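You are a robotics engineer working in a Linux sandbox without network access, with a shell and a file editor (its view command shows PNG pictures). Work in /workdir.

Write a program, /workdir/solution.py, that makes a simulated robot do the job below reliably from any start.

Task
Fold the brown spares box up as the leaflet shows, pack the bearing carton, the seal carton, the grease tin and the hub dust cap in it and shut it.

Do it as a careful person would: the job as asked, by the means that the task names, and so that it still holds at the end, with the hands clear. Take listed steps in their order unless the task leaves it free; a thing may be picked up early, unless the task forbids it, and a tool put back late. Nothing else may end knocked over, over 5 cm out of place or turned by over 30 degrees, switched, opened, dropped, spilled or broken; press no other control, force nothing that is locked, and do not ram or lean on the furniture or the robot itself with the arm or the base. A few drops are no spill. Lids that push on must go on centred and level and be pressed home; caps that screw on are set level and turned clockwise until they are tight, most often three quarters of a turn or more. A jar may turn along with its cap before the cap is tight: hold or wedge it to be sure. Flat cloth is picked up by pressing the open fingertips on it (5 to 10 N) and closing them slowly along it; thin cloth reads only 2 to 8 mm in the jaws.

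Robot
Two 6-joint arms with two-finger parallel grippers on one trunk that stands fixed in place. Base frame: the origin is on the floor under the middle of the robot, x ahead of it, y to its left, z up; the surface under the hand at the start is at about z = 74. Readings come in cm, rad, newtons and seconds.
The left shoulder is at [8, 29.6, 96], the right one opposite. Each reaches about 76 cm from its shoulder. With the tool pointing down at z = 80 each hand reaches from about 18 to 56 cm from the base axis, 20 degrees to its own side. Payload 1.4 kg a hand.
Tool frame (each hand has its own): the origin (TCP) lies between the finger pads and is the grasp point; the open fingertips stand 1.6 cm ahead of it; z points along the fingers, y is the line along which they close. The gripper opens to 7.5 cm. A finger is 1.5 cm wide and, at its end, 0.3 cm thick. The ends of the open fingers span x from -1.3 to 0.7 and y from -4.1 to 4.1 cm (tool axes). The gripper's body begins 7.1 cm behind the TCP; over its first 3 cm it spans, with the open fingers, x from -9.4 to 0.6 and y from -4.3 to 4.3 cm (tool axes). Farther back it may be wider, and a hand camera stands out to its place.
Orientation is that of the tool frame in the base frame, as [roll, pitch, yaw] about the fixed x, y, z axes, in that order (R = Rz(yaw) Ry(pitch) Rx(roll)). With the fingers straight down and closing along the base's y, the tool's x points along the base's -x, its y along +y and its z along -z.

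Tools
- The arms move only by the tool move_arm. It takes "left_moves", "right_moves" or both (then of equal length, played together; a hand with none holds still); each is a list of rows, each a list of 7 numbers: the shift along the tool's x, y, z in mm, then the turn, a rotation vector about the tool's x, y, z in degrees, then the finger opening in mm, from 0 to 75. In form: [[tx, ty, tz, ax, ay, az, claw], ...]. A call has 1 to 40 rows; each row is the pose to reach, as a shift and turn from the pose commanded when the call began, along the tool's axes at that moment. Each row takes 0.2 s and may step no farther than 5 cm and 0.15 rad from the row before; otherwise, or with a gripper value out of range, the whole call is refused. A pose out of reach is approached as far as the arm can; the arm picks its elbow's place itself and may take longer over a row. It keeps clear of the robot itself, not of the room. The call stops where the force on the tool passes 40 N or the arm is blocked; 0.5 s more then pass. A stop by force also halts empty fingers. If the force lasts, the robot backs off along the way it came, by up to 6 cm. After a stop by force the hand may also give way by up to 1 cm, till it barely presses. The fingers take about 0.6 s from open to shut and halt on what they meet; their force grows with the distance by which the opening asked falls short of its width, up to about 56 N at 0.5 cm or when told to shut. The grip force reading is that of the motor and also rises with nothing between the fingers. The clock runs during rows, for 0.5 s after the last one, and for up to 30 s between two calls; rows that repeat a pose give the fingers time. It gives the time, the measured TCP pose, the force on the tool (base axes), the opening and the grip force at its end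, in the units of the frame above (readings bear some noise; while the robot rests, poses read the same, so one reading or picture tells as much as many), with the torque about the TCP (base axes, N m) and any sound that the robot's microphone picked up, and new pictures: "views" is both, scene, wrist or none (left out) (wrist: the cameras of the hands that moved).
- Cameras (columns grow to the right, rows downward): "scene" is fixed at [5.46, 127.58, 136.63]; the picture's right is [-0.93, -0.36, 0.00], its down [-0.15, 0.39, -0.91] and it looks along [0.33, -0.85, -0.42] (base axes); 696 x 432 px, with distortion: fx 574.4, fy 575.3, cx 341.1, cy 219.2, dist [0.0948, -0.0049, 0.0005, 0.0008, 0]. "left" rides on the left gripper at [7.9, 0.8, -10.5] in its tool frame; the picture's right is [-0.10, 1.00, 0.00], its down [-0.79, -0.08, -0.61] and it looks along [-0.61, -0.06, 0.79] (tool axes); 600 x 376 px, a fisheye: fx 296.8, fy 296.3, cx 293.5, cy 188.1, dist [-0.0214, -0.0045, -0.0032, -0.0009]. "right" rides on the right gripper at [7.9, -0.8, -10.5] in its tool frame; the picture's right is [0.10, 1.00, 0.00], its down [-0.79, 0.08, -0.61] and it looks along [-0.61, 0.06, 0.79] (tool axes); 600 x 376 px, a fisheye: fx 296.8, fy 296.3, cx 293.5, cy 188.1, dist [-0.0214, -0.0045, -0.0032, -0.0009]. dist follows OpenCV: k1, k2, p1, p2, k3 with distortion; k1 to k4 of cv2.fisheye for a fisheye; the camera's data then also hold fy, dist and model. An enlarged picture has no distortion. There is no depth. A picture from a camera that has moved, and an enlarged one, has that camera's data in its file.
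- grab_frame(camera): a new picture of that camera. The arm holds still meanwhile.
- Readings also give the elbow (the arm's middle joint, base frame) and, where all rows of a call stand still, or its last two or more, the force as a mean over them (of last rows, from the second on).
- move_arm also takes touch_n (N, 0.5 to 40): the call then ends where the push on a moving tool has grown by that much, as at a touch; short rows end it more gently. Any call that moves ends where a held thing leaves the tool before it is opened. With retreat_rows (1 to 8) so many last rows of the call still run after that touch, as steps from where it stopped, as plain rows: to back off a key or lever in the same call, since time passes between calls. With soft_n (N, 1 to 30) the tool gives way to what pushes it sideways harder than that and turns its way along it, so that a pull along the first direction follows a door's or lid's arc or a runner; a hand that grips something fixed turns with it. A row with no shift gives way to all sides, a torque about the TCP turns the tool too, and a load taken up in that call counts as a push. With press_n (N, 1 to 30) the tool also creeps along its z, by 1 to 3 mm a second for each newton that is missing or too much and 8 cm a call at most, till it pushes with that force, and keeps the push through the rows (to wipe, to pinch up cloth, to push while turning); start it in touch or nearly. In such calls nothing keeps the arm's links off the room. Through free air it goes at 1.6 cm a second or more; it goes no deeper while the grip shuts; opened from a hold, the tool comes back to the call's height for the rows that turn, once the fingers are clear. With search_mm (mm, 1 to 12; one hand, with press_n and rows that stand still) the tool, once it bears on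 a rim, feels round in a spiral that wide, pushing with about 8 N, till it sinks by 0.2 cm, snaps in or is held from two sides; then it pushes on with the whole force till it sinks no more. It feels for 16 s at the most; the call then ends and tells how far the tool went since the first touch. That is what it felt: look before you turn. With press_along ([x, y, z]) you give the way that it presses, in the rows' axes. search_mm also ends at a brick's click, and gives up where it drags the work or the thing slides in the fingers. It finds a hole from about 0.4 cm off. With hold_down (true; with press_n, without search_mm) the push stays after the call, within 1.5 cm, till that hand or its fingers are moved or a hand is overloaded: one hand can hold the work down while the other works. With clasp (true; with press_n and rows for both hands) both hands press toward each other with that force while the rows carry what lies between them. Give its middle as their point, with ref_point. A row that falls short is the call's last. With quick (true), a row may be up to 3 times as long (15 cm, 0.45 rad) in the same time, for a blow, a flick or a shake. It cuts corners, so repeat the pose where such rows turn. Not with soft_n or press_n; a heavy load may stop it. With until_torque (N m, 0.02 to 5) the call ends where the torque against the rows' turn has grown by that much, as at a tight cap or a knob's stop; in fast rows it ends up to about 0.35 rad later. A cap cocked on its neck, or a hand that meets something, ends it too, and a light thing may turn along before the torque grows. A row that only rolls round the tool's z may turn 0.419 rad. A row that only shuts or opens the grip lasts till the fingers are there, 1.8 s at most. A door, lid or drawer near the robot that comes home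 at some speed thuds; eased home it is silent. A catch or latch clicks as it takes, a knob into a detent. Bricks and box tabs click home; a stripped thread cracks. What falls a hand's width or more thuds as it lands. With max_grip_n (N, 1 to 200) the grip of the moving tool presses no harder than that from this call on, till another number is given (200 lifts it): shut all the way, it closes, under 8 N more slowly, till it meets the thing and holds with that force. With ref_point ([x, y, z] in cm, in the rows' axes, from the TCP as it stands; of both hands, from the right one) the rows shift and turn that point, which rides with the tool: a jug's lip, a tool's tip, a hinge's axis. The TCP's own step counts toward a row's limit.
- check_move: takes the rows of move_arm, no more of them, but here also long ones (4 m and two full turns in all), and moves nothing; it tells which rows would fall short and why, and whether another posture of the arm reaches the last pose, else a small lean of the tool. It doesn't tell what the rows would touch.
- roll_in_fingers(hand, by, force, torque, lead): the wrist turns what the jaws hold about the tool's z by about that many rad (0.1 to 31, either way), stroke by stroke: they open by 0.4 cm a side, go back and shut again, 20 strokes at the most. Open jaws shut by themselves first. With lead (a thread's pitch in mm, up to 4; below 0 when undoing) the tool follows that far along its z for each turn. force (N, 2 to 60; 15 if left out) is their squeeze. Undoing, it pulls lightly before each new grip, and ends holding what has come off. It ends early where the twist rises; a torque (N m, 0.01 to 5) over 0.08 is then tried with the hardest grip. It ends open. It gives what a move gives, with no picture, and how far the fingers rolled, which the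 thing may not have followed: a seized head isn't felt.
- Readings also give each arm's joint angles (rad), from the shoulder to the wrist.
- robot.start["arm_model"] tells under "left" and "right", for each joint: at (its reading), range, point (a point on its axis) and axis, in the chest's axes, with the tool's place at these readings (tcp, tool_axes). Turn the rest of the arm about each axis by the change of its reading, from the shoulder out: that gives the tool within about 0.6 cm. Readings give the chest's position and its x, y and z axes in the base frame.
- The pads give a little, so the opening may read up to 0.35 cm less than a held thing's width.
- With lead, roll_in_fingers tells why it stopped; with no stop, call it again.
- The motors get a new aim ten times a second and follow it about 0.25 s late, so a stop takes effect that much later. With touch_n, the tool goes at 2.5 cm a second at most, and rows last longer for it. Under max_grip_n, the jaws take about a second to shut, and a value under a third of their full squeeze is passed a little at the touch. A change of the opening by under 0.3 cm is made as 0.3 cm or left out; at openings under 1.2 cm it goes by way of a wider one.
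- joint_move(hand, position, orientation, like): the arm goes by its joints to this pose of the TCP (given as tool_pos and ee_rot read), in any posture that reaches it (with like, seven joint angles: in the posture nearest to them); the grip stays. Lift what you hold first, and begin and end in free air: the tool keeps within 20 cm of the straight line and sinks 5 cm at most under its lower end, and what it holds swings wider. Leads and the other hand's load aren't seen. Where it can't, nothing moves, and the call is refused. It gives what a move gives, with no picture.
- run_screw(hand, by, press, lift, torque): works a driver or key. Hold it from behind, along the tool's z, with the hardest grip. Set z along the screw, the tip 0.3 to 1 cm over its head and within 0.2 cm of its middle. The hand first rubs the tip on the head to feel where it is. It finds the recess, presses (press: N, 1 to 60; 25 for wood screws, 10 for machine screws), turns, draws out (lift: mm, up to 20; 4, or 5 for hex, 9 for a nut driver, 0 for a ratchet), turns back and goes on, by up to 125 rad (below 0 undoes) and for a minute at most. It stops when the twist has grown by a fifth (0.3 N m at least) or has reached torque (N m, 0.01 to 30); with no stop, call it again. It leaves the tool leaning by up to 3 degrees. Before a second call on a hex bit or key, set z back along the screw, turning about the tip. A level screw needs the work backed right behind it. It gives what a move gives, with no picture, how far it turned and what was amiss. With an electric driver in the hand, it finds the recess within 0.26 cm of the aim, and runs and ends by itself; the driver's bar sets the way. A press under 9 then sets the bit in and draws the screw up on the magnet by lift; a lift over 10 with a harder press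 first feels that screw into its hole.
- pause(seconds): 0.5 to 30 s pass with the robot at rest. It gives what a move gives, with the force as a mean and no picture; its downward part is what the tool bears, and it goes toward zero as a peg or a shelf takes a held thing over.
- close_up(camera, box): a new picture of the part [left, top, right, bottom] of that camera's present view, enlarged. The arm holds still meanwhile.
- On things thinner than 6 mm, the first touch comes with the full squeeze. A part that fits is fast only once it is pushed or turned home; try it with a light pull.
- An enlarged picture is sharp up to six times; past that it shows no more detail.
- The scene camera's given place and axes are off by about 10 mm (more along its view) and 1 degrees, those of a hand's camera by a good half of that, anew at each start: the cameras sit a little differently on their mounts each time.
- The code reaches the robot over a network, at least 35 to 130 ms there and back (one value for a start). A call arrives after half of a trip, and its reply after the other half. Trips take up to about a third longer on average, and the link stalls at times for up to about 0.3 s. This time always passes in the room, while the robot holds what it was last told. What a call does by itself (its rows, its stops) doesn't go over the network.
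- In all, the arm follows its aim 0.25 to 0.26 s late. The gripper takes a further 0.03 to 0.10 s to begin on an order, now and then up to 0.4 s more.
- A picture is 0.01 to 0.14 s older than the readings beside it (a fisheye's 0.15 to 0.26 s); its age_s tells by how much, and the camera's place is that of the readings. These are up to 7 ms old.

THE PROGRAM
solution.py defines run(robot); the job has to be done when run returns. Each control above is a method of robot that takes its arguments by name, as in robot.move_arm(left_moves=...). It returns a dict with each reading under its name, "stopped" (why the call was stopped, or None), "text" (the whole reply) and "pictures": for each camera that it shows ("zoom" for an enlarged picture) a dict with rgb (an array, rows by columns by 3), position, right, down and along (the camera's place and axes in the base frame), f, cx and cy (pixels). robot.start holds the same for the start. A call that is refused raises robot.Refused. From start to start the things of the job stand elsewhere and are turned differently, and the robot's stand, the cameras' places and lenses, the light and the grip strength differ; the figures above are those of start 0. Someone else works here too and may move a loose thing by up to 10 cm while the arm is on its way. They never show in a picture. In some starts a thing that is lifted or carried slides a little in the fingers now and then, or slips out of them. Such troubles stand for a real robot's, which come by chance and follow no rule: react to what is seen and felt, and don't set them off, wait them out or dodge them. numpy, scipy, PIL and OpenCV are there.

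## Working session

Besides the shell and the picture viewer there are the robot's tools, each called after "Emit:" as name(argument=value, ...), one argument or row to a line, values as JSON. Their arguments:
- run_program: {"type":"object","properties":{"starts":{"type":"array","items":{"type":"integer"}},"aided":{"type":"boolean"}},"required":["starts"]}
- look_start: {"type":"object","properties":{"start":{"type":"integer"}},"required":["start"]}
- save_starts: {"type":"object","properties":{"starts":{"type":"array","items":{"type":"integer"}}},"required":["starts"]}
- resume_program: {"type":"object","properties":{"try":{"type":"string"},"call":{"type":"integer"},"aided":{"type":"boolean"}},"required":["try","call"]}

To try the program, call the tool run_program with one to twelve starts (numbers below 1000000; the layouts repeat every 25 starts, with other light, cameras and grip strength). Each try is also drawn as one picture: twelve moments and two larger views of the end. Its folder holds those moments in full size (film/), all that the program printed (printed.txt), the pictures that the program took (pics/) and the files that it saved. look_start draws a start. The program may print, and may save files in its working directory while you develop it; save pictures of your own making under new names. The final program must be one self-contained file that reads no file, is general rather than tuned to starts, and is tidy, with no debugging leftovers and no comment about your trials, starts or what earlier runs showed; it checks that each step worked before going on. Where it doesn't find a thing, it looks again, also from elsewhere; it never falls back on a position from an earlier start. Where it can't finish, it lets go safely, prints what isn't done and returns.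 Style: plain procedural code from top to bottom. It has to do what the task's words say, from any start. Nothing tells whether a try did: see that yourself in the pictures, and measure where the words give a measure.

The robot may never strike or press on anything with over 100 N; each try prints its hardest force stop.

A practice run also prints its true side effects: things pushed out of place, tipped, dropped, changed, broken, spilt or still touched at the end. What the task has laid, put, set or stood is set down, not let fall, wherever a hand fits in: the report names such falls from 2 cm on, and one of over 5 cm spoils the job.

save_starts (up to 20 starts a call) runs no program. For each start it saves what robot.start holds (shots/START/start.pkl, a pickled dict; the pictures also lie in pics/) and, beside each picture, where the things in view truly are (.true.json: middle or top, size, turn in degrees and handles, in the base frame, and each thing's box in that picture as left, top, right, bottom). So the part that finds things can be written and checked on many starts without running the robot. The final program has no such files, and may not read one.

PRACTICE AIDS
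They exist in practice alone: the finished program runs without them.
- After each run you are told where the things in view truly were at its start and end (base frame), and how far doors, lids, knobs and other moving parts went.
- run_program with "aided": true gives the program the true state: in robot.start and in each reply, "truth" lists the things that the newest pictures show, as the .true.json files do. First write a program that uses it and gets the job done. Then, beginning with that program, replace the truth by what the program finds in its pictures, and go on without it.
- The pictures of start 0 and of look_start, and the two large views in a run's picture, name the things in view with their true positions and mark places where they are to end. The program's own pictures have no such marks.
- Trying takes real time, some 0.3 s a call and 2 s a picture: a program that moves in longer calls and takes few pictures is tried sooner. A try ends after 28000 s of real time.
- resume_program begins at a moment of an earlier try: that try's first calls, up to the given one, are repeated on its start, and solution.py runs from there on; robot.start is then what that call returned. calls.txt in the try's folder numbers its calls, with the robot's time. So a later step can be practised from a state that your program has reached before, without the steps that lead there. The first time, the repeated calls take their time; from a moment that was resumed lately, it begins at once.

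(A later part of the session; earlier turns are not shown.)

Emit:
run_program(
  starts=[0,1,2,3,4,5,6,7],
  aided=true,
)

```text
start 0: the program ran to its end; ended at 1406 s after 582 calls; force stops 0; side effects: none; picture: runs/060_start0/film.png
truly, at the start (base frame, cm): brown spares box middle [43.2, 15.9, 74.1], turned 174.0 degrees; bearing carton middle [41.0, 52.7, 75.0], turned -101.0 degrees; brown spares box inside top [43.2, 15.7, 74.3], turned 174.0 degrees; seal carton middle [52.1, 57.4, 74.9], turned -134.0 degrees; grease tin middle [68.9, -26.5, 75.1], turned -9.0 degrees; hub dust cap middle [63.0, -16.4, 75.1], turned 166.0 degrees; brown spares box right front ear middle [33.1, 28.7, 74.1], turned to -0.0 degrees (shut 90.0, open 0.0); brown spares box right side middle [31.9, 17.0, 74.1], turned to 0.0 degrees (shut 90.0, open 0.0); brown spares box front wall middle [44.3, 27.6, 74.1], turned to -0.0 degrees (shut 90.0, open 0.0); brown spares box wall top middle [44.6, 30.6, 74.1], turned to -0.0 degrees (shut 90.0, open 0.0); brown spares box inner wall middle [44.9, 33.5, 74.1], turned to -0.0 degrees (shut 90.0, open 0.0); brown spares box right back ear middle [30.8, 5.3, 74.1], turned to 0.0 degrees (shut 90.0, open 0.0); brown spares box lid flap middle [39.8, -17.9, 74.1], turned to 0.0 degrees (shut 90.0, open 0.0); brown spares box back wall middle [42.0, 4.1, 74.1], turned to -0.0 degrees (shut 90.0, open 0.0); brown spares box left front ear middle [55.6, 26.4, 74.1], turned to -0.0 degrees (shut 90.0, open 0.0); brown spares box left side middle [54.4, 14.7, 74.1], turned to 0.0 degrees (shut 90.0, open 0.0)
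truly, at the end (base frame, cm): brown spares box middle [39.8, 2.5, 74.1], turned -157.0 degrees; bearing carton middle [41.2, 7.6, 75.3], turned 114.0 degrees; brown spares box inside top [39.9, 2.3, 74.3], turned -157.0 degrees; seal carton middle [35.3, 4.8, 75.2], turned 114.0 degrees; brown spares box wall top middle [36.4, 10.6, 79.5], turned to 81.9 degrees (shut 90.0, open 0.0); brown spares box front wall middle [36.2, 10.9, 76.8], turned to 89.5 degrees (shut 90.0, open 0.0); brown spares box left front ear middle [41.6, 12.8, 76.8], turned to 89.6 degrees (shut 90.0, open 0.0); brown spares box inner wall middle [36.5, 10.2, 76.9], turned to 97.2 degrees (shut 90.0, open 0.0); brown spares box lid flap middle [36.7, 9.8, 77.3], turned to 87.7 degrees (shut 90.0, open 0.0); brown spares box right back ear middle [38.0, -7.9, 76.8], turned to 89.9 degrees (shut 90.0, open 0.0); brown spares box back wall middle [43.5, -6.1, 76.8], turned to 87.7 degrees (shut 90.0, open 0.0); brown spares box lid middle [40.1, 1.8, 79.5], turned to 92.0 degrees (shut 90.0, open 0.0); brown spares box right lid wing middle [32.4, -1.1, 77.4], turned to 89.1 degrees (shut 90.0, open 0.0); brown spares box left lid wing middle [47.5, 5.4, 77.4], turned to 91.0 degrees (shut 90.0, open 0.0); brown spares box right side middle [31.9, -1.0, 76.8], turned to 89.2 degrees (shut 90.0, open 0.0); brown spares box left side middle [47.8, 5.9, 76.8], turned to 90.1 degrees (shut 90.0, open 0.0)
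truly, parts that move: brown spares box right front ear turns from 90 (shut) to 0 (open) degrees: -0 at the start, -32.6 to 152 on the way, 89.6 at the end; brown spares box right side turns from 90 (shut) to 0 (open) degrees: 0 at the start, 0 to 149.3 on the way, 89.2 at the end; brown spares box front wall turns from 90 (shut) to 0 (open) degrees: -0 at the start, -0.2 to 90.6 on the way, 89.5 at the end; brown spares box wall top turns from 90 (shut) to 0 (open) degrees: -0 at the start, -2.2 to 83.3 on the way, 81.9 at the end; brown spares box inner wall turns from 90 (shut) to 0 (open) degrees: -0 at the start, -0 to 123.4 on the way, 97.2 at the end; brown spares box right back ear turns from 90 (shut) to 0 (open) degrees: 0 at the start, -33.1 to 160.9 on the way, 89.9 at the end; brown spares box lid flap turns from 90 (shut) to 0 (open) degrees: 0 at the start, -13.7 to 108.1 on the way, 87.7 at the end; brown spares box back wall turns from 90 (shut) to 0 (open) degrees: -0 at the start, -1.7 to 90.6 on the way, 87.7 at the end

start 1: the program ran to its end; ended at 1013 s after 425 calls; force stops 0; side effects: none; picture: runs/060_start1/film.png
truly, at the start (base frame, cm): brown spares box middle [42.2, -10.9, 74.1], turned 27.0 degrees; bearing carton middle [32.6, 29.3, 75.0], turned 118.0 degrees; brown spares box inside top [42.1, -10.7, 74.3], turned 27.0 degrees; seal carton middle [55.0, 20.8, 74.9], turned -18.0 degrees; grease tin middle [31.3, -33.2, 75.1], turned 98.0 degrees; hub dust cap middle [66.8, -37.1, 75.1], turned -113.0 degrees; brown spares box left lid wing middle [22.5, 5.5, 74.1], turned to 0.0 degrees (shut 90.0, open 0.0); brown spares box left front ear middle [37.3, -26.4, 74.1], turned to -0.0 degrees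 (shut 90.0, open 0.0); brown spares box left side middle [32.1, -15.9, 74.1], turned to 0.0 degrees (shut 90.0, open 0.0); brown spares box lid middle [31.9, 9.8, 74.1], turned to 0.0 degrees (shut 90.0, open 0.0); brown spares box front wall middle [47.5, -21.5, 74.1], turned to -0.0 degrees (shut 90.0, open 0.0); brown spares box left back ear middle [26.8, -5.4, 74.1], turned to 0.0 degrees (shut 90.0, open 0.0); brown spares box wall top middle [48.8, -24.1, 74.1], turned to -0.0 degrees (shut 90.0, open 0.0); brown spares box back wall middle [36.9, -0.3, 74.1], turned to -0.0 degrees (shut 90.0, open 0.0); brown spares box inner wall middle [50.1, -26.8, 74.1], turned to -0.0 degrees (shut 90.0, open 0.0); brown spares box lid flap middle [27.0, 19.5, 74.1], turned to 0.0 degrees (shut 90.0, open 0.0)
truly, at the end (base frame, cm): brown spares box middle [40.2, -1.2, 74.1], turned 14.0 degrees; bearing carton middle [36.9, 42.1, 75.0], turned 112.0 degrees; brown spares box inside top [40.2, -1.1, 74.3], turned 14.0 degrees; seal carton middle [48.8, 42.4, 74.9], turned 17.0 degrees; grease tin middle [37.3, -43.5, 75.1], turned 22.0 degrees; hub dust cap middle [52.3, -40.8, 75.1], turned -119.0 degrees; brown spares box lid flap middle [32.1, 31.7, 74.2], turned to 0.2 degrees (shut 90.0, open 0.0); brown spares box lid middle [34.7, 21.2, 74.1], turned to 0.0 degrees (shut 90.0, open 0.0); brown spares box left lid wing middle [24.6, 19.1, 74.2], turned to 0.2 degrees (shut 90.0, open 0.0); brown spares box right lid wing middle [44.6, 24.0, 74.2], turned to 0.1 degrees (shut 90.0, open 0.0); brown spares box inner wall middle [43.0, -12.3, 80.9], turned to 72.9 degrees (shut 90.0, open 0.0); brown spares box wall top middle [43.3, -13.6, 78.5], turned to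 1.9 degrees (shut 90.0, open 0.0); brown spares box left front ear middle [36.8, -11.4, 76.9], turned to 85.4 degrees (shut 90.0, open 0.0); brown spares box back wall middle [37.4, 10.2, 74.1], turned to -0.0 degrees (shut 90.0, open 0.0); brown spares box front wall middle [42.9, -11.8, 76.2], turned to 50.7 degrees (shut 90.0, open 0.0); brown spares box left back ear middle [32.5, 5.8, 76.9], turned to 93.3 degrees (shut 90.0, open 0.0)
truly, parts that move: brown spares box left lid wing turns from 90 (shut) to 0 (open) degrees: 0 at the start, 0 to 0.2 on the way, 0.2 at the end; brown spares box left front ear turns from 90 (shut) to 0 (open) degrees: -0 at the start, -28.4 to 152 on the way, 85.4 at the end; brown spares box left side turns from 90 (shut) to 0 (open) degrees: 0 at the start, 0 to 148.4 on the way, 87.7 at the end; brown spares box lid turns from 90 (shut) to 0 (open) degrees: 0 at the start, -0.2 to 1.9 on the way, 0 at the end; brown spares box front wall turns from 90 (shut) to 0 (open) degrees: -0 at the start, -0.3 to 90.5 on the way, 50.7 at the end; brown spares box left back ear turns from 90 (shut) to 0 (open) degrees: 0 at the start, -28.9 to 160.2 on the way, 93.3 at the end; brown spares box wall top turns from 90 (shut) to 0 (open) degrees: -0 at the start, -6.2 to 25.9 on the way, 1.9 at the end; brown spares box back wall turns from 90 (shut) to 0 (open) degrees: -0 at the start, -2.5 to 0.2 on the way, -0 at the end

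start 2: the program ran to its end; ended at 1315 s after 551 calls; force stops 0; side effects: none; picture: runs/060_start2/film.png
truly, at the start (base frame, cm): brown spares box middle [50.1, 14.8, 74.1], turned 164.0 degrees; bearing carton middle [67.0, 43.6, 75.0], turned 107.0 degrees; brown spares box inside top [50.1, 14.6, 74.3], turned 164.0 degrees; seal carton middle [29.4, 16.1, 74.9], turned 5.0 degrees; grease tin middle [62.4, -21.3, 75.1], turned -30.0 degrees; hub dust cap middle [25.6, -19.5, 75.1], turned 105.0 degrees; brown spares box right side middle [39.3, 17.9, 74.1], turned to 0.0 degrees (shut 90.0, open 0.0); brown spares box right lid wing middle [33.7, -4.9, 74.1], turned to 0.0 degrees (shut 90.0, open 0.0); brown spares box right front ear middle [42.6, 29.2, 74.1], turned to -0.0 degrees (shut 90.0, open 0.0); brown spares box right back ear middle [36.0, 6.6, 74.1], turned to 0.0 degrees (shut 90.0, open 0.0); brown spares box lid middle [43.7, -7.4, 74.1], turned to 0.0 degrees (shut 90.0, open 0.0); brown spares box front wall middle [53.4, 26.1, 74.1], turned to -0.0 degrees (shut 90.0, open 0.0); brown spares box lid flap middle [40.7, -17.8, 74.1], turned to 0.0 degrees (shut 90.0, open 0.0); brown spares box back wall middle [46.8, 3.4, 74.1], turned to -0.0 degrees (shut 90.0, open 0.0); brown spares box wall top middle [54.3, 29.0, 74.1], turned to -0.0 degrees (shut 90.0, open 0.0); brown spares box inner wall middle [55.1, 31.8, 74.1], turned to -0.0 degrees (shut 90.0, open 0.0)
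truly, at the end (base frame, cm): brown spares box middle [37.7, 2.2, 74.1], turned -157.0 degrees; bearing carton middle [39.0, 7.5, 75.3], turned 21.0 degrees; brown spares box inside top [37.8, 2.0, 74.3], turned -157.0 degrees; brown spares box wall top middle [34.3, 10.3, 79.5], turned to 81.7 degrees (shut 90.0, open 0.0); brown spares box left front ear middle [39.5, 12.5, 76.8], turned to 89.6 degrees (shut 90.0, open 0.0); brown spares box front wall middle [34.1, 10.6, 76.8], turned to 89.5 degrees (shut 90.0, open 0.0); brown spares box inner wall middle [34.4, 10.0, 76.9], turned to 97.5 degrees (shut 90.0, open 0.0); brown spares box lid flap middle [34.6, 9.6, 77.3], turned to 88.0 degrees (shut 90.0, open 0.0); brown spares box right front ear middle [29.0, 8.1, 76.8], turned to 89.6 degrees (shut 90.0, open 0.0); brown spares box right back ear middle [35.8, -8.0, 76.8], turned to 93.4 degrees (shut 90.0, open 0.0); brown spares box back wall middle [41.3, -6.4, 76.8], turned to 88.1 degrees (shut 90.0, open 0.0); brown spares box lid middle [38.0, 1.5, 79.5], turned to 91.8 degrees (shut 90.0, open 0.0); brown spares box left lid wing middle [45.4, 5.1, 77.4], turned to 88.2 degrees (shut 90.0, open 0.0); brown spares box left side middle [45.7, 5.5, 76.8], turned to 90.0 degrees (shut 90.0, open 0.0); brown spares box right lid wing middle [30.3, -1.3, 77.4], turned to 90.7 degrees (shut 90.0, open 0.0); brown spares box right side middle [29.7, -1.2, 76.8], turned to 89.3 degrees (shut 90.0, open 0.0)
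truly, parts that move: brown spares box right side turns from 90 (shut) to 0 (open) degrees: 0 at the start, 0 to 149.8 on the way, 89.3 at the end; brown spares box right lid wing turns from 90 (shut) to 0 (open) degrees: 0 at the start, 0 to 155.4 on the way, 90.7 at the end; brown spares box right front ear turns from 90 (shut) to 0 (open) degrees: -0 at the start, -34.1 to 151.7 on the way, 89.6 at the end; brown spares box right back ear turns from 90 (shut) to 0 (open) degrees: 0 at the start, -34.5 to 162.1 on the way, 93.4 at the end; brown spares box lid turns from 90 (shut) to 0 (open) degrees: 0 at the start, -0.2 to 91.8 on the way, 91.8 at the end; brown spares box front wall turns from 90 (shut) to 0 (open) degrees: -0 at the start, -0.3 to 90.6 on the way, 89.5 at the end; brown spares box lid flap turns from 90 (shut) to 0 (open) degrees: 0 at the start, -10.1 to 119.4 on the way, 88 at the end; brown spares box back wall turns from 90 (shut) to 0 (open) degrees: -0 at the start, -0.8 to 90.5 on the way, 88.1 at the end

start 3: the program ran to its end; ended at 83 s after 42 calls; force stops 0; side effects: none; picture: runs/060_start3/film.png
truly, at the start (base frame, cm): brown spares box middle [46.4, 9.8, 74.1], turned -175.0 degrees; bearing carton middle [48.3, 45.6, 75.0], turned 30.0 degrees; brown spares box inside top [46.4, 9.6, 74.3], turned -175.0 degrees; seal carton middle [29.9, 34.1, 74.9], turned -111.0 degrees; grease tin middle [45.8, -39.7, 75.1], turned 26.0 degrees; hub dust cap middle [33.5, -33.1, 75.1], turned -132.0 degrees; brown spares box right back ear middle [36.2, -3.0, 74.1], turned to 0.0 degrees (shut 90.0, open 0.0); brown spares box right lid wing middle [38.4, -14.6, 74.1], turned to 0.0 degrees (shut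 90.0, open 0.0); brown spares box right side middle [35.1, 8.7, 74.1], turned to 0.0 degrees (shut 90.0, open 0.0); brown spares box right front ear middle [34.0, 20.4, 74.1], turned to -0.0 degrees (shut 90.0, open 0.0); brown spares box back wall middle [47.5, -2.0, 74.1], turned to -0.0 degrees (shut 90.0, open 0.0); brown spares box lid middle [48.6, -13.2, 74.1], turned to 0.0 degrees (shut 90.0, open 0.0); brown spares box front wall middle [45.2, 21.5, 74.1], turned to -0.0 degrees (shut 90.0, open 0.0); brown spares box wall top middle [45.0, 24.5, 74.1], turned to -0.0 degrees (shut 90.0, open 0.0); brown spares box inner wall middle [44.7, 27.5, 74.1], turned to -0.0 degrees (shut 90.0, open 0.0); brown spares box lid flap middle [49.6, -24.0, 74.1], turned to 0.0 degrees (shut 90.0, open 0.0)
truly, at the end (base frame, cm): brown spares box middle [46.4, 9.8, 74.1], turned -175.0 degrees; bearing carton middle [48.3, 45.6, 75.0], turned 30.0 degrees; brown spares box inside top [46.4, 9.6, 74.3], turned -175.0 degrees; seal carton middle [29.9, 34.1, 74.9], turned -111.0 degrees; grease tin middle [45.8, -39.7, 75.1], turned 26.0 degrees; hub dust cap middle [33.5, -33.1, 75.1], turned -132.0 degrees; brown spares box right front ear middle [34.0, 20.4, 74.1], turned to -0.0 degrees (shut 90.0, open 0.0); brown spares box inner wall middle [44.7, 27.5, 74.1], turned to -0.0 degrees (shut 90.0, open 0.0); brown spares box wall top middle [45.0, 24.5, 74.1], turned to -0.0 degrees (shut 90.0, open 0.0); brown spares box front wall middle [45.2, 21.5, 74.1], turned to -0.0 degrees (shut 90.0, open 0.0); brown spares box right lid wing middle [38.4, -14.6, 74.1], turned to 0.0 degrees (shut 90.0, open 0.0); brown spares box lid flap middle [49.6, -24.0, 74.1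], turned to 0.0 degrees (shut 90.0, open 0.0); brown spares box right side middle [35.1, 8.7, 74.1], turned to 0.0 degrees (shut 90.0, open 0.0); brown spares box lid middle [48.6, -13.2, 74.1], turned to 0.0 degrees (shut 90.0, open 0.0); brown spares box left front ear middle [56.5, 22.5, 74.1], turned to -0.0 degrees (shut 90.0, open 0.0); brown spares box right back ear middle [36.2, -3.0, 74.1], turned to 0.0 degrees (shut 90.0, open 0.0)
truly, parts that move: brown spares box right back ear turns from 90 (shut) to 0 (open) degrees: 0 at the start, 0 to 0 on the way, 0 at the end; brown spares box right lid wing turns from 90 (shut) to 0 (open) degrees: 0 at the start, 0 to 0 on the way, 0 at the end; brown spares box right side turns from 90 (shut) to 0 (open) degrees: 0 at the start, 0 to 0 on the way, 0 at the end; brown spares box right front ear turns from 90 (shut) to 0 (open) degrees: -0 at the start, -0 to -0 on the way, -0 at the end; brown spares box back wall turns from 90 (shut) to 0 (open) degrees: -0 at the start, -0 to -0 on the way, -0 at the end; brown spares box lid turns from 90 (shut) to 0 (open) degrees: 0 at the start, 0 to 0 on the way, 0 at the end; brown spares box front wall turns from 90 (shut) to 0 (open) degrees: -0 at the start, -0 to -0 on the way, -0 at the end; brown spares box wall top turns from 90 (shut) to 0 (open) degrees: -0 at the start, -0 to -0 on the way, -0 at the end

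start 4: the program ran to its end; ended at 1245 s after 506 calls; force stops 0; side effects: none; picture: runs/060_start4/film.png
truly, at the start (base frame, cm): brown spares box middle [51.7, -13.9, 74.1], turned 41.0 degrees; bearing carton middle [54.9, 41.8, 75.0], turned -15.0 degrees; brown spares box inside top [51.6, -13.8, 74.3], turned 41.0 degrees; seal carton middle [42.3, 23.2, 74.9], turned -16.0 degrees; grease tin middle [51.6, -50.5, 75.1], turned 145.0 degrees; hub dust cap middle [34.0, -32.0, 75.1], turned -75.0 degrees; brown spares box lid flap middle [29.3, 11.6, 74.1], turned to 0.0 degrees (shut 90.0, open 0.0); brown spares box left lid wing middle [28.5, -3.1, 74.1], turned to 0.0 degrees (shut 90.0, open 0.0); brown spares box lid middle [36.5, 3.5, 74.1], turned to 0.0 degrees (shut 90.0, open 0.0); brown spares box right lid wing middle [43.9, 10.5, 74.1], turned to 0.0 degrees (shut 90.0, open 0.0); brown spares box back wall middle [43.9, -5.0, 74.1], turned to -0.0 degrees (shut 90.0, open 0.0); brown spares box left back ear middle [35.5, -12.5, 74.1], turned to 0.0 degrees (shut 90.0, open 0.0); brown spares box right back ear middle [52.4, 2.4, 74.1], turned to 0.0 degrees (shut 90.0, open 0.0); brown spares box left side middle [43.2, -21.4, 74.1], turned to 0.0 degrees (shut 90.0, open 0.0); brown spares box left front ear middle [51.0, -30.2, 74.1], turned to -0.0 degrees (shut 90.0, open 0.0); brown spares box right side middle [60.2, -6.4, 74.1], turned to 0.0 degrees (shut 90.0, open 0.0)
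truly, at the end (base frame, cm): brown spares box middle [38.8, -3.9, 74.1], turned -24.0 degrees; brown spares box wall top middle [35.2, -12.0, 79.5], turned to 81.5 degrees (shut 90.0, open 0.0); brown spares box front wall middle [35.0, -12.3, 76.8], turned to 89.5 degrees (shut 90.0, open 0.0); brown spares box right front ear middle [40.4, -14.3, 76.8], turned to 89.6 degrees (shut 90.0, open 0.0); brown spares box inner wall middle [35.3, -11.6, 76.9], turned to 97.7 degrees (shut 90.0, open 0.0); brown spares box lid flap middle [35.5, -11.2, 77.1], turned to 87.5 degrees (shut 90.0, open 0.0); brown spares box left back ear middle [37.1, 6.5, 76.8], turned to 90.2 degrees (shut 90.0, open 0.0); brown spares box lid middle [39.0, -3.3, 79.4], turned to 92.3 degrees (shut 90.0, open 0.0); brown spares box back wall middle [42.5, 4.6, 76.8], turned to 88.0 degrees (shut 90.0, open 0.0); brown spares box right side middle [46.6, -7.4, 76.8], turned to 90.7 degrees (shut 90.0, open 0.0); brown spares box left lid wing middle [31.4, -0.2, 77.3], turned to 89.4 degrees (shut 90.0, open 0.0); brown spares box left side middle [30.8, -0.4, 76.8], turned to 89.3 degrees (shut 90.0, open 0.0)
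truly, parts that move: brown spares box lid flap turns from 90 (shut) to 0 (open) degrees: 0 at the start, -10.9 to 113 on the way, 87.5 at the end; brown spares box left lid wing turns from 90 (shut) to 0 (open) degrees: 0 at the start, 0 to 151.7 on the way, 89.4 at the end; brown spares box lid turns from 90 (shut) to 0 (open) degrees: 0 at the start, -0.5 to 92.3 on the way, 92.3 at the end; brown spares box right lid wing turns from 90 (shut) to 0 (open) degrees: 0 at the start, -0.1 to 151.5 on the way, 89.9 at the end; brown spares box back wall turns from 90 (shut) to 0 (open) degrees: -0 at the start, -1.2 to 90.6 on the way, 88 at the end; brown spares box left back ear turns from 90 (shut) to 0 (open) degrees: 0 at the start, -35.7 to 160.9 on the way, 90.2 at the end; brown spares box right back ear turns from 90 (shut) to 0 (open) degrees: 0 at the start, -41.6 to 160.7 on the way, 89.9 at the end; brown spares box left side turns from 90 (shut) to 0 (open) degrees: 0 at the start, 0 to 150.1 on the way, 89.3 at the end

start 5: the program ran to its end; ended at 1366 s after 568 calls; force stops 0; side effects: none; picture: runs/060_start5/film.png
truly, at the start (base frame, cm): brown spares box middle [47.7, -0.9, 74.1], turned -167.0 degrees; bearing carton middle [29.1, 4.2, 75.0], turned 89.0 degrees; brown spares box inside top [47.7, -1.0, 74.3], turned -167.0 degrees; seal carton middle [60.6, 22.5, 74.9], turned 152.0 degrees; grease tin middle [49.1, -44.3, 75.1], turned -166.0 degrees; hub dust cap middle [30.9, -34.9, 75.1], turned 75.0 degrees; brown spares box right lid wing middle [43.0, -26.1, 74.1], turned to 0.0 degrees (shut 90.0, open 0.0); brown spares box right back ear middle [39.3, -14.9, 74.1], turned to 0.0 degrees (shut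 90.0, open 0.0); brown spares box lid middle [52.9, -23.4, 74.1], turned to 0.0 degrees (shut 90.0, open 0.0); brown spares box back wall middle [50.4, -12.4, 74.1], turned to -0.0 degrees (shut 90.0, open 0.0); brown spares box lid flap middle [55.3, -34.0, 74.1], turned to -0.0 degrees (shut 90.0, open 0.0); brown spares box right side middle [36.7, -3.4, 74.1], turned to -0.0 degrees (shut 90.0, open 0.0); brown spares box left lid wing middle [63.0, -21.5, 74.1], turned to 0.0 degrees (shut 90.0, open 0.0); brown spares box inner wall middle [43.7, 16.4, 74.1], turned to -0.0 degrees (shut 90.0, open 0.0); brown spares box left back ear middle [61.4, -9.8, 74.1], turned to 0.0 degrees (shut 90.0, open 0.0); brown spares box wall top middle [44.4, 13.6, 74.1], turned to -0.0 degrees (shut 90.0, open 0.0)
truly, at the end (base frame, cm): brown spares box middle [41.5, 2.9, 74.1], turned -155.0 degrees; bearing carton middle [42.4, 8.1, 75.3], turned 115.0 degrees; brown spares box inside top [41.6, 2.8, 74.3], turned -155.0 degrees; seal carton middle [36.0, 5.7, 75.2], turned 114.0 degrees; grease tin middle [45.8, 1.5, 75.3], turned -123.0 degrees; hub dust cap middle [40.0, -0.7, 75.4], turned 171.0 degrees; brown spares box right lid wing middle [42.3, -17.5, 84.1], turned to 98.7 degrees (shut 90.0, open 0.0); brown spares box lid flap middle [52.3, -20.5, 90.8], turned to 52.8 degrees (shut 90.0, open 0.0); brown spares box lid middle [49.9, -15.3, 82.5], turned to 22.0 degrees (shut 90.0, open 0.0); brown spares box wall top middle [37.8, 10.9, 79.5], turned to 80.5 degrees (shut 90.0, open 0.0); brown spares box front wall middle [37.6, 11.2, 76.8], turned to 89.5 degrees (shut 90.0, open 0.0); brown spares box left front ear middle [43.0, 13.3, 76.8], turned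 to 89.6 degrees (shut 90.0, open 0.0); brown spares box inner wall middle [37.9, 10.6, 76.9], turned to 98.6 degrees (shut 90.0, open 0.0); brown spares box right back ear middle [39.9, -7.4, 76.9], turned to 93.5 degrees (shut 90.0, open 0.0); brown spares box left lid wing middle [57.1, -10.6, 84.1], turned to 81.5 degrees (shut 90.0, open 0.0); brown spares box back wall middle [46.4, -7.6, 75.2], turned to 23.6 degrees (shut 90.0, open 0.0)
truly, parts that move: brown spares box right lid wing turns from 90 (shut) to 0 (open) degrees: 0 at the start, 0 to 170.2 on the way, 98.7 at the end; brown spares box right back ear turns from 90 (shut) to 0 (open) degrees: 0 at the start, -34.3 to 160.6 on the way, 93.5 at the end; brown spares box lid turns from 90 (shut) to 0 (open) degrees: 0 at the start, -0.5 to 48.2 on the way, 22 at the end; brown spares box back wall turns from 90 (shut) to 0 (open) degrees: -0 at the start, -1.2 to 83.7 on the way, 23.6 at the end; brown spares box lid flap turns from 90 (shut) to 0 (open) degrees: -0 at the start, -19.6 to 103.8 on the way, 52.8 at the end; brown spares box right side turns from 90 (shut) to 0 (open) degrees: -0 at the start, -0.1 to 149.6 on the way, 88.7 at the end; brown spares box left lid wing turns from 90 (shut) to 0 (open) degrees: 0 at the start, 0 to 151.7 on the way, 81.5 at the end; brown spares box inner wall turns from 90 (shut) to 0 (open) degrees: -0 at the start, -0 to 123.3 on the way, 98.6 at the end

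start 6: the program ran to its end; ended at 1256 s after 541 calls; force stops 0; side effects: none; picture: runs/060_start6/film.png
truly, at the start (base frame, cm): brown spares box middle [47.0, -9.5, 74.1], turned 6.0 degrees; bearing carton middle [27.1, 23.2, 75.0], turned 175.0 degrees; brown spares box inside top [47.0, -9.3, 74.3], turned 6.0 degrees; seal carton middle [71.0, 26.6, 74.9], turned -118.0 degrees; grease tin middle [44.8, -43.1, 75.1], turned -4.0 degrees; hub dust cap middle [30.3, -32.7, 75.1], turned -163.0 degrees; brown spares box left lid wing middle [34.5, 12.8, 74.1], turned to 0.0 degrees (shut 90.0, open 0.0); brown spares box left back ear middle [34.6, 1.1, 74.1], turned to 0.0 degrees (shut 90.0, open 0.0); brown spares box left front ear middle [37.0, -22.3, 74.1], turned to -0.0 degrees (shut 90.0, open 0.0); brown spares box lid middle [44.7, 13.5, 74.1], turned to 0.0 degrees (shut 90.0, open 0.0); brown spares box back wall middle [45.9, 2.3, 74.1], turned to -0.0 degrees (shut 90.0, open 0.0); brown spares box wall top middle [48.5, -24.2, 74.1], turned to -0.0 degrees (shut 90.0, open 0.0); brown spares box inner wall middle [48.8, -27.2, 74.1], turned to -0.0 degrees (shut 90.0, open 0.0); brown spares box front wall middle [48.2, -21.3, 74.1], turned to -0.0 degrees (shut 90.0, open 0.0); brown spares box lid flap middle [43.7, 24.3, 74.1], turned to 0.0 degrees (shut 90.0, open 0.0); brown spares box left side middle [35.8, -10.6, 74.1], turned to 0.0 degrees (shut 90.0, open 0.0)
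truly, at the end (base frame, cm): brown spares box middle [37.2, -5.5, 74.1], turned -25.0 degrees; bearing carton middle [32.5, 42.6, 75.0], turned -64.0 degrees; brown spares box inside top [37.3, -5.4, 74.3], turned -25.0 degrees; seal carton middle [49.7, 41.5, 74.9], turned -76.0 degrees; grease tin middle [44.8, -43.1, 75.1], turned -4.0 degrees; hub dust cap middle [31.8, -45.9, 75.1], turned 110.0 degrees; brown spares box left lid wing middle [39.5, 19.2, 76.2], turned to 89.1 degrees (shut 90.0, open 0.0); brown spares box wall top middle [33.5, -13.6, 79.5], turned to 87.9 degrees (shut 90.0, open 0.0); brown spares box lid flap middle [51.3, 25.4, 74.2], turned to -0.1 degrees (shut 90.0, open 0.0); brown spares box front wall middle [33.4, -13.9, 76.8], turned to 89.5 degrees (shut 90.0, open 0.0); brown spares box inner wall middle [33.7, -13.2, 76.9], turned to 91.4 degrees (shut 90.0, open 0.0); brown spares box lid middle [46.8, 15.5, 74.2], turned to 0.0 degrees (shut 90.0, open 0.0); brown spares box left back ear middle [35.5, 4.7, 76.8], turned to 93.5 degrees (shut 90.0, open 0.0); brown spares box right lid wing middle [54.4, 12.4, 76.2], turned to 90.7 degrees (shut 90.0, open 0.0); brown spares box right side middle [45.1, -9.1, 76.8], turned to 89.6 degrees (shut 90.0, open 0.0); brown spares box back wall middle [42.1, 5.2, 74.1], turned to -0.0 degrees (shut 90.0, open 0.0)
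truly, parts that move: brown spares box left lid wing turns from 90 (shut) to 0 (open) degrees: 0 at the start, 0 to 151.5 on the way, 89.1 at the end; brown spares box left back ear turns from 90 (shut) to 0 (open) degrees: 0 at the start, -38.6 to 161.4 on the way, 93.5 at the end; brown spares box left front ear turns from 90 (shut) to 0 (open) degrees: -0 at the start, -38.1 to 151.5 on the way, 89.6 at the end; brown spares box lid turns from 90 (shut) to 0 (open) degrees: 0 at the start, -0.4 to 1.2 on the way, 0 at the end; brown spares box back wall turns from 90 (shut) to 0 (open) degrees: -0 at the start, -1.3 to 0.4 on the way, -0 at the end; brown spares box wall top turns from 90 (shut) to 0 (open) degrees: -0 at the start, -2 to 89.3 on the way, 87.9 at the end; brown spares box inner wall turns from 90 (shut) to 0 (open) degrees: -0 at the start, -0 to 130.8 on the way, 91.4 at the end; brown spares box front wall turns from 90 (shut) to 0 (open) degrees: -0 at the start, -0.3 to 90.6 on the way, 89.5 at the end

start 7: the program ran to its end; ended at 1166 s after 499 calls; force stops 0; side effects: kit seal was dropped, not set down; seal carton was let fall 5 cm into its place; picture: runs/060_start7/film.png
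truly, at the start (base frame, cm): brown spares box middle [51.9, 11.9, 74.1], turned 174.0 degrees; bearing carton middle [36.9, 47.5, 75.0], turned -178.0 degrees; brown spares box inside top [51.9, 11.8, 74.3], turned 174.0 degrees; seal carton middle [65.8, 36.4, 74.9], turned 129.0 degrees; grease tin middle [37.4, -26.6, 75.1], turned -14.0 degrees; hub dust cap middle [26.2, 1.2, 75.1], turned -16.0 degrees; brown spares box right lid wing middle [39.3, -10.4, 74.1], turned to 0.0 degrees (shut 90.0, open 0.0); brown spares box right back ear middle [39.5, 1.4, 74.1], turned to 0.0 degrees (shut 90.0, open 0.0); brown spares box right front ear middle [41.8, 24.7, 74.1], turned to -0.0 degrees (shut 90.0, open 0.0); brown spares box lid middle [49.6, -11.1, 74.1], turned to 0.0 degrees (shut 90.0, open 0.0); brown spares box right side middle [40.7, 13.1, 74.1], turned to 0.0 degrees (shut 90.0, open 0.0); brown spares box back wall middle [50.7, 0.2, 74.1], turned to -0.0 degrees (shut 90.0, open 0.0); brown spares box lid flap middle [48.5, -21.9, 74.1], turned to 0.0 degrees (shut 90.0, open 0.0); brown spares box front wall middle [53.1, 23.7, 74.1], turned to -0.0 degrees (shut 90.0, open 0.0); brown spares box wall top middle [53.4, 26.7, 74.1], turned to -0.0 degrees (shut 90.0, open 0.0); brown spares box inner wall middle [53.7, 29.6, 74.1], turned to -0.0 degrees (shut 90.0, open 0.0)
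truly, at the end (base frame, cm): brown spares box middle [40.0, 2.3, 74.1], turned -157.0 degrees; bearing carton middle [40.9, 7.9, 75.3], turned 113.0 degrees; brown spares box inside top [40.1, 2.2, 74.3], turned -157.0 degrees; seal carton middle [50.8, 43.1, 74.9], turned 105.0 degrees; grease tin middle [41.9, -41.2, 75.1], turned -37.0 degrees; hub dust cap middle [52.6, -43.1, 75.1], turned -121.0 degrees; brown spares box right lid wing middle [39.2, -17.0, 85.3], turned to 89.0 degrees (shut 90.0, open 0.0); brown spares box lid flap middle [49.2, -19.5, 92.8], turned to 50.6 degrees (shut 90.0, open 0.0); brown spares box lid middle [47.4, -15.1, 83.8], turned to 21.9 degrees (shut 90.0, open 0.0); brown spares box wall top middle [36.6, 10.5, 79.5], turned to 83.1 degrees (shut 90.0, open 0.0); brown spares box front wall middle [36.5, 10.8, 76.8], turned to 89.5 degrees (shut 90.0, open 0.0); brown spares box left front ear middle [41.9, 12.7, 76.8], turned to 89.6 degrees (shut 90.0, open 0.0); brown spares box inner wall middle [36.7, 10.1, 76.9], turned to 96.1 degrees (shut 90.0, open 0.0); brown spares box right back ear middle [38.0, -7.8, 76.9], turned to 94.0 degrees (shut 90.0, open 0.0); brown spares box left lid wing middle [54.3, -10.6, 85.3], turned to 90.7 degrees (shut 90.0, open 0.0); brown spares box back wall middle [44.5, -8.2, 75.5], turned to 31.0 degrees (shut 90.0, open 0.0)
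truly, parts that move: brown spares box right lid wing turns from 90 (shut) to 0 (open) degrees: 0 at the start, 0 to 150.8 on the way, 89 at the end; brown spares box right back ear turns from 90 (shut) to 0 (open) degrees: 0 at the start, -33.2 to 161.7 on the way, 94 at the end; brown spares box right front ear turns from 90 (shut) to 0 (open) degrees: -0 at the start, -32.8 to 151.4 on the way, 89.6 at the end; brown spares box lid turns from 90 (shut) to 0 (open) degrees: 0 at the start, -0.3 to 54.3 on the way, 21.9 at the end; brown spares box right side turns from 90 (shut) to 0 (open) degrees: 0 at the start, 0 to 149.3 on the way, 88.9 at the end; brown spares box back wall turns from 90 (shut) to 0 (open) degrees: -0 at the start, -1.2 to 89.1 on the way, 31 at the end; brown spares box lid flap turns from 90 (shut) to 0 (open) degrees: 0 at the start, -12 to 99.6 on the way, 50.6 at the end; brown spares box front wall turns from 90 (shut) to 0 (open) degrees: -0 at the start, -0.4 to 90.5 on the way, 89.5 at the end
```

```bash
cd /workdir; for s in 0 2 4 1 3 5 6 7; do echo "== $s"; grep -E 'Try|Not|Trace|Error|route|calls|stays' runs/060_start$s/out.txt | sed 's/; the commanded pose.*//' | cut -c1-150 | uniq -c; done; cat runs/060_start3/out.txt | head
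```

```text
== 0
      1 Trying again: the left hand missed the card.
      1 Trying again: a move was cut short: out of reach.
      1 calls 582 t 1406 cpu 56
== 2
      1 calls 551 t 1315 cpu 51
== 4
      1 calls 506 t 1245 cpu 49
== 1
      9 Trying again: the left hand missed the card.
      1 Not finished: the front wall could not be done.
      1 calls 425 t 1013 cpu 45
== 3
      1 Not finished: the left fingertips were not seen.
      1 calls 42 t 82 cpu 4
== 5
      1 Trying again: the bearing carton slipped out of the fingers.
      1 Trying again: the right hand is at the end of its reach.
      1   route right spare -2.8 ends 3.7 13.7
      1 Not finished: the right arm found no free way.
      1 calls 568 t 1365 cpu 54
== 6
      1 Not finished: the back wall could not be done.
      1 calls 541 t 1256 cpu 54
== 7
      1 Trying again: the seal carton slipped out of the fingers.
      1 Not finished: the hub dust cap was not found.
      1 calls 499 t 1166 cpu 48
Not finished: the left fingertips were not seen.
    (42) end: box 46.4,9.8,-175  |
calls 42 t 82 cpu 4
```

View /workdir/runs/060_start0/film.png

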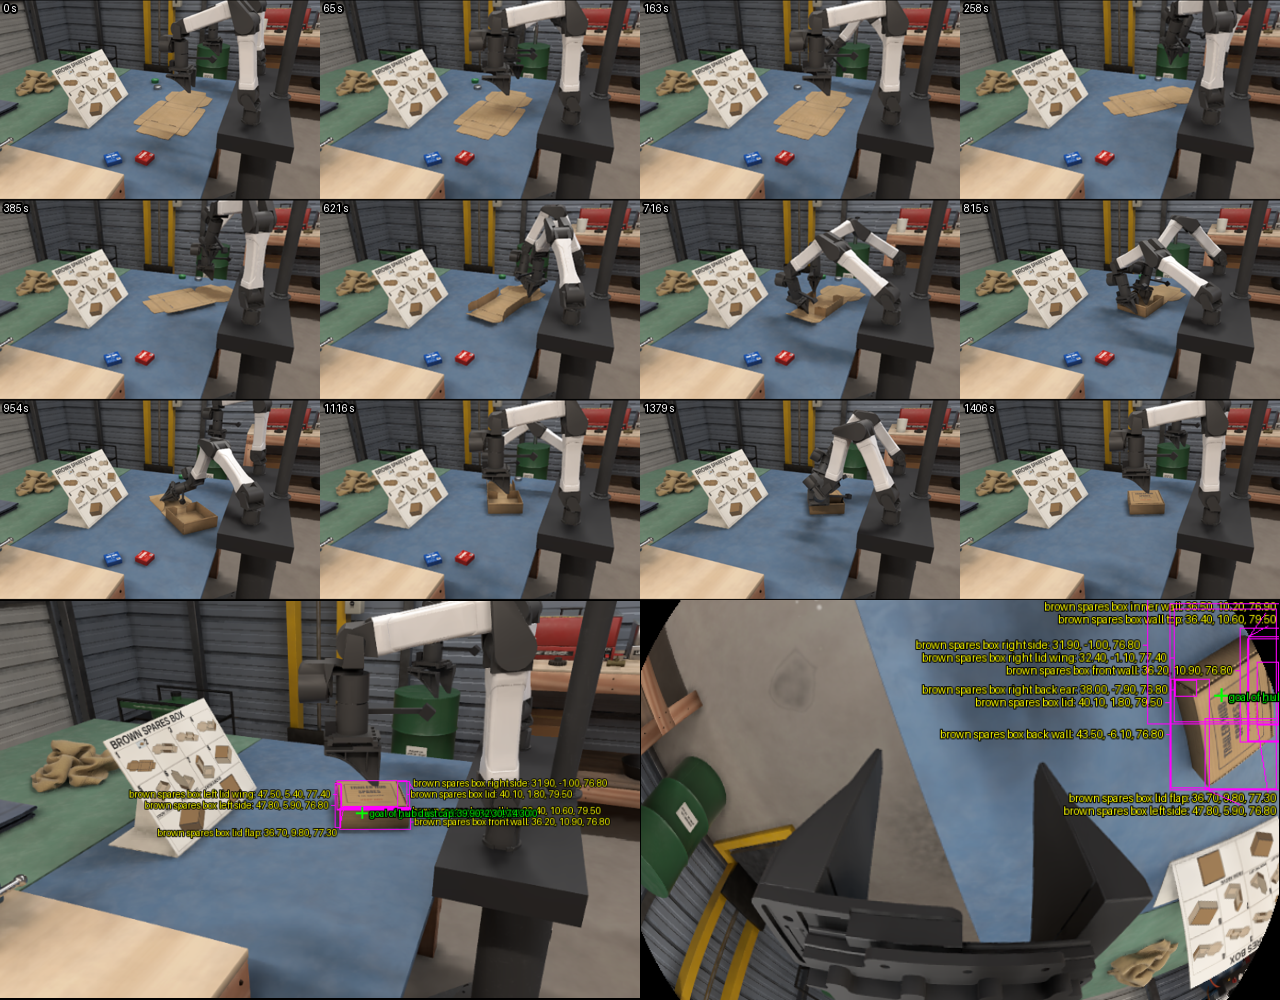

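```bash
cd /workdir && f(){ grep -vE '^    check|^  survey|^  grip|^cut short|^  ear' runs/060_start$1/out.txt | sed 's/ sh 0\.9[0-9]//' | cut -c1-150; }; f 1 | tail -42 | head -22; echo; f 6 | tail -42 | head -24; echo; f 0 | grep -B4 -A3 Try
```

```text
[315] t748 the front wall: 40.4,-3.4,13 err 0.2,0.6,-0.2 fFe=77(84) F=46(51) top=0(9) inn=82(70)
    (326) pinched: box 40.1,-1.1,14 nFe=96 fFe=96 nBe=93 nS=92 F=83 inn=126 | r tip(4.4 -6.8 4.7) F(-1 -3 -22) o2.32
[332] t786 the front wall: 40.2,-1.4,13 err 0.0,0.3,0.4 fFe=77(87) F=46(51) inn=78(73)
  way near side left [0, -1] 0 0 6
  way far side right [0, 1] 15 0 6
Trying again: the left hand missed the card.
[342] t810 the front wall: 40.4,-1.4,13 err 0.2,0.2,0.4 fFe=77(87) F=46(51) inn=78(73)
  way near side left [0, -1] 0 0 6
  way far side right [0, 1] 15 0 6
Trying again: the left hand missed the card.
[352] t835 the front wall: 40.4,-1.4,13 err 0.2,0.2,0.4 fFe=77(87) F=48(51) inn=77(73)
  way near side left [0, -1] 0 0 6
  way far side right [0, 1] 15 0 6
Trying again: the left hand missed the card.
[362] t859 the front wall: 40.4,-1.5,13 err 0.2,0.1,0.7 fFe=77(87) F=48(51) inn=76(73)
  way near side left [0, -1] 0 0 6
  way far side right [0, 1] 15 0 6
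Trying again: the left hand missed the card.
[372] t884 the front wall: 40.3,-1.5,13 err 0.2,0.1,0.5 fFe=77(87) F=48(51) inn=76(73)
  way near side left [0, -1] 0 0 6
  way far side right [0, 1] 15 0 6
Trying again: the left hand missed the card.

    (347) pinched: box 29.7,-18.5,-46 nBe=94 inn=91 fW=60 | r tip(-8.0 21.2 0.2) F(0 -0 -12) o4.0
[353] t825 the far lid wing: 29.8,-18.5,-46 err -0.2,-0.3,0.2 fW=36(27)
  way far lid wing right [0, 1] 30 0 1.7
    (362) hard: box 30.1,-18.0,-45 nBe=94 inn=91 fW=152 | r tip(-4.2 25.6 1.6) F(0 0 0) o0.2
[369] t866 the far lid wing: 31.1,-18.1,-47 err -0.1,-0.1,0.3 fW=86(91)
  way near lid wing right [0, 1] 14 -3.5 6
    (381) pinched: box 30.7,-18.2,-46 nBe=94 inn=91 fW=91 nW=60 | r tip(8.2 21.3 0.3) F(-1 0 -12) o3.96
[387] t903 the near lid wing: 30.9,-18.1,-46 err -0.2,-0.2,0.6 nW=18(28)
  way near lid wing right [0, 1] 30 3.5 1.4
    (396) hard: box 31.5,-18.1,-46 nBe=94 inn=91 fW=91 nW=152 | r tip(5.0 29.0 1.1) F(-6 -1 -19) o0.24
[402] t945 the near lid wing: 31.6,-17.9,-46 err -0.1,-0.0,-0.1 nW=87(89)
  way near side left [0, 1] -15 4 6.0
  way far side right [0, 1] 15 0 6
[412] t970 the back wall: 39.1,-2.2,-22 err -0.0,-0.0,0.0 B=1(-0) lid=-0(0) flap=0(1)
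  way lid flap left [-1, 0] 0 -3.5 6
[424] t995 the back wall: 38.2,-3.6,-23 err -0.2,-0.2,0.0 B=0(-0) lid=0(0) flap=0(0)
  way lid flap left [-1, 0] 0 -3.5 6
[436] t1021 the back wall: 37.6,-4.6,-24 err -0.3,-0.1,0.3 B=0(0) lid=0(-0) flap=0(0)
  way near side right [0, 1] 0 0 6
  way far side right [0, 1] 0 -4 6
[446] t1044 the back wall: 39.1,-2.5,-22 err -0.1,0.0,-0.3 B=0(0) lid=0(-0) flap=0(0)
  way lid flap left [-1, 0] 0 -3.5 6
[458] t1070 the back wall: 38.2,-3.8,-23 err -0.2,-0.2,0.1 B=0(0) lid=0(-0) flap=0(0)
  way lid flap left [-1, 0] 0 -3.5 6

  way near side right [0, -1] 15 0 3.2
    (142) hard: box 47.5,-8.6,131 tilt 8 nS=8 | r tip(5.0 1.0 -0.3) F(-6 -0 -20) o0.0
[149] t340 the near side wall: 41.7,-3.4,147 err -2.4,1.8,7.0 nFe=-2(0) nBe=-12(0) nS=66(16)
  way near side left [0, -1] 0 4 6
Trying again: the left hand missed the card.
[159] t365 the near side wall: 44.3,-5.2,140 err 0.1,-0.0,-0.5 nFe=0(0) nBe=1(0) nS=16(16)
  slide left (0, -17.7) 1
  slide right (-10.4, 26) 1
--
left_finger_force: 0.0
left_joint angles: [0.07, 0.244, 0.0, 2.431, -0.068, 1.187, -0.667]
left_elbow: [14.42, 29.38, 121.61]
l
Trying again: a move was cut short: out of reach.
[360] t860 the far lid wing: 32.6,17.7,-136 err 0.3,0.1,-0.2 fW=0(0)
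  way near side left [0, 1] -15 4 4.2
  way far side left [0, 1] 0 0 6
```

```bash
cd /workdir && f(){ grep -vE '^    check|^  survey|^  grip|^cut short' runs/060_start$1/out.txt | sed 's/ sh 0\.9[0-9]//' | cut -c1-150; }; f 1 | grep -A28 'lifting the inner' | head -30; dev/L 060_start1 296 328 | grep -v ' l ' | cut -c1-110; echo; dev/L 060_start6 414 422
```

```text
[217] t493 lifting the inner wall: 40.0,-4.1,14 err 0.1,0.0,0.6 inn=-2(0)
  way wall top right [-1, 0] 8 -2 6
    (229) pinched: box 40.0,-4.1,15 fS=89 inn=23 | r tip(2.3 -14.6 0.4) F(0 0 0) o5.05
[235] t528 lifting the inner wall: 40.1,-4.6,14 err 0.2,-0.0,1.1 inn=18(23)
  ear near back ear right -1 162
    (245) ear: box 40.0,-4.1,15 tilt 1 nBe=160 fS=89 | r tip(8.0 6.2 3.9) F(-0 0 1) o0.2
  ear near front ear right -1 152
    (250) ear: box 40.0,-4.1,15 nFe=152 nBe=94 | r tip(7.7 -5.7 3.6) F(-1 -0 1) o0.2
  ear far front ear right 1 152
    (255) ear: box 40.2,-4.1,15 fFe=151 fS=86 | r tip(-6.7 -5.0 3.8) F(0 0 1) o0.21
[261] t614 the ears: 40.2,-4.6,14 err 0.1,-0.0,0.5 nFe=80(80) fFe=80(80) nBe=90(94) fBe=-20(-20)
  ear far back ear left 1 159
    (271) ear: box 40.2,-4.1,15 nBe=94 fBe=158 fS=86 | l tip(-7.2 5.0 3.8) F(-1 -1 0) o0.21
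[277] t661 the ears: 40.2,-4.2,14 err 0.1,0.3,0.7 nFe=80(80) fFe=77(80) nBe=90(94) fBe=90(92)
    (291) front up: box 40.3,-4.2,15 nFe=89 fFe=89 nBe=94 fS=83 F=89 inn=18 | r tip(-0.1 -8.7 9.6) F(0 4 5) o0.2
[297] t708 the front wall: 40.3,-4.6,13 err 0.0,0.1,0.1 fS=92(83) F=40(42) inn=56(52)
    (308) pinched: box 40.4,-4.2,15 nFe=90 fFe=90 nBe=94 fS=85 F=90 top=26 inn=120 | r tip(4.4 -8.4 4.2) F(-1 -1 -17) o1.64
[315] t748 the front wall: 40.4,-3.4,13 err 0.2,0.6,-0.2 fFe=77(84) F=46(51) top=0(9) inn=82(70)
    (326) pinched: box 40.1,-1.1,14 nFe=96 fFe=96 nBe=93 nS=92 F=83 inn=126 | r tip(4.4 -6.8 4.7) F(-1 -3 -22) o2.32
[332] t786 the front wall: 40.2,-1.4,13 err 0.0,0.3,0.4 fFe=77(87) F=46(51) inn=78(73)
  way near side left [0, -1] 0 0 6
  way far side right [0, 1] 15 0 6
Trying again: the left hand missed the card.
[342] t810 the front wall: 40.4,-1.4,13 err 0.2,0.2,0.4 fFe=77(87) F=46(51) inn=78(73)
  way near side left [0, -1] 0 0 6
  way far side right [0, 1] 15 0 6
Trying again: the left hand missed the card.
[352] t835 the front wall: 40.4,-1.4,13 err 0.2,0.2,0.4 fFe=77(87) F=48(51) inn=77(73)
  way near side left [0, -1] 0 0 6
  way far side right [0, 1] 15 0 6
296 t708 r 15 tip 13.7 -1.4 24.8 aim 13.7 -1.4 24.8 rot -0 -0 0 F -6 3 4 o 4.49 q 0.83 -0.10 1.82 1.00 1.59 -0
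299 t716 r 13 tip 4.1 -15.8 14.3 aim 4.0 -15.9 14.4 rot -0 -0 -0 F 8 4 -1 o 5.0 q 0.03 0.61 1.48 1.17 1.00 -0.
304 t727 r 12 tip 4.7 -10.3 5.1 aim 4.0 -10.4 5.2 rot 0 -1 -0 F -6 -5 -2 o 5.0 q 0.07 0.85 1.63 0.87 0.70 -0.3
305 t732 r 18 tip 4.4 -8.2 4.8 aim 4.0 -8.5 3.3 rot 2 -1 0 F 1 -1 2 o 2.11 q 0.32 0.65 1.74 0.69 1.22 -0.02 st
306 t734 r 7 tip 4.4 -8.1 4.3 aim 4.0 -8.3 2.7 rot 1 -2 -0 F 5 -5 19 o 2.11 q 0.44 0.67 1.68 0.75 1.48 0.10 
307 t736 r 7 tip 4.4 -8.4 4.2 aim 4.0 -8.8 2.4 rot 2 -1 -0 F 4 -2 18 o 1.64 q 0.47 0.67 1.67 0.76 1.56 0.13 
309 t738 r 7 tip 3.8 -8.7 11.0 aim 4.0 -8.8 11.4 rot -1 0 -0 F 0 1 -3 o 3.0 q 0.48 0.56 1.54 0.98 1.61 0.13 
313 t745 r 0 tip 3.9 -8.8 11.3 aim 4.0 -8.8 11.4 rot -1 0 -0 F -4 2 -3 o 3.0 q 0.48 0.56 1.54 0.99 1.61 0.13 
314 t748 r 12 tip 13.6 -2.0 24.8 aim 13.6 -1.4 24.8 rot -1 0 1 F -5 3 4 o 3.0 q 0.81 -0.10 1.82 1.01 1.62 -0.0
317 t755 r 13 tip 4.2 -15.9 14.3 aim 4.0 -15.9 14.4 rot -0 -0 -0 F 9 4 -0 o 5.0 q 0.06 0.60 1.49 1.14 1.00 -0.
322 t766 r 12 tip 4.6 -10.0 5.0 aim 4.0 -10.4 5.2 rot 1 -1 -1 F -6 -4 -3 o 5.01 q 0.11 0.85 1.64 0.81 0.69 -0.
323 t771 r 18 tip 4.4 -7.5 4.8 aim 4.0 -8.5 3.3 rot 4 -1 -0 F 1 -2 9 o 2.51 q 0.35 0.67 1.71 0.68 1.18 0.02 
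324 t773 r 7 tip 4.4 -7.0 4.7 aim 4.0 -8.3 2.7 rot 6 -2 0 F 6 -6 17 o 2.51 q 0.46 0.68 1.65 0.75 1.40 0.13 
325 t775 r 7 tip 4.4 -6.8 4.7 aim 4.0 -8.8 2.4 rot 7 -2 0 F 6 -4 19 o 2.32 q 0.49 0.69 1.62 0.78 1.46 0.15 
327 t777 r 7 tip 3.9 -8.4 11.3 aim 4.0 -8.8 11.4 rot -0 0 0 F 0 1 -4 o 3.0 q 0.50 0.57 1.51 1.00 1.60 0.17 

414 t978 l 15 tip -3.1 31.7 7.7 aim 3.5 33.6 5.2 rot -12 17 0 F 11 -6 -0 o 6.56 q -0.02 0.92 1.10 0.96 1.20 -0.34 
416 t979 l 3 tip -3.5 30.8 3.8 aim 3.5 33.6 0.9 rot -12 16 0 F 0 0 3 o 6.56 q 0.00 0.99 1.12 0.89 1.20 -0.32 
417 t982 l 10 tip -4.4 29.6 1.2 aim 3.5 33.6 0.2 rot -10 15 0 F 11 -2 13 o 6.52 q 0.05 1.03 1.15 0.79 1.26 -0.27 
418 t984 l 6 tip -4.8 30.0 0.8 aim 3.5 33.3 0.2 rot -9 16 0 F 6 2 9 o 4.08 q 0.05 1.03 1.15 0.77 1.29 -0.27 
419 t985 l 2 tip -5.0 28.8 0.8 aim 3.5 34.2 0.4 rot -14 16 2 F -5 7 11 o 3.8 q 0.09 1.00 1.20 0.72 1.31 -0.25 
420 t987 l 9 tip -2.3 32.8 6.9 aim 3.5 34.8 5.0 rot -12 16 0 F -9 5 -1 o 5.28 q 0.04 0.81 1.30 0.78 1.45 -0.26 
421 t991 l 15 tip 13.8 11.5 28.6 aim 13.8 9.2 24.6 rot -12 17 1 F -5 1 3 o 5.28 q 0.47 -0.38 2.01 0.83 1.34 -0.03 
```

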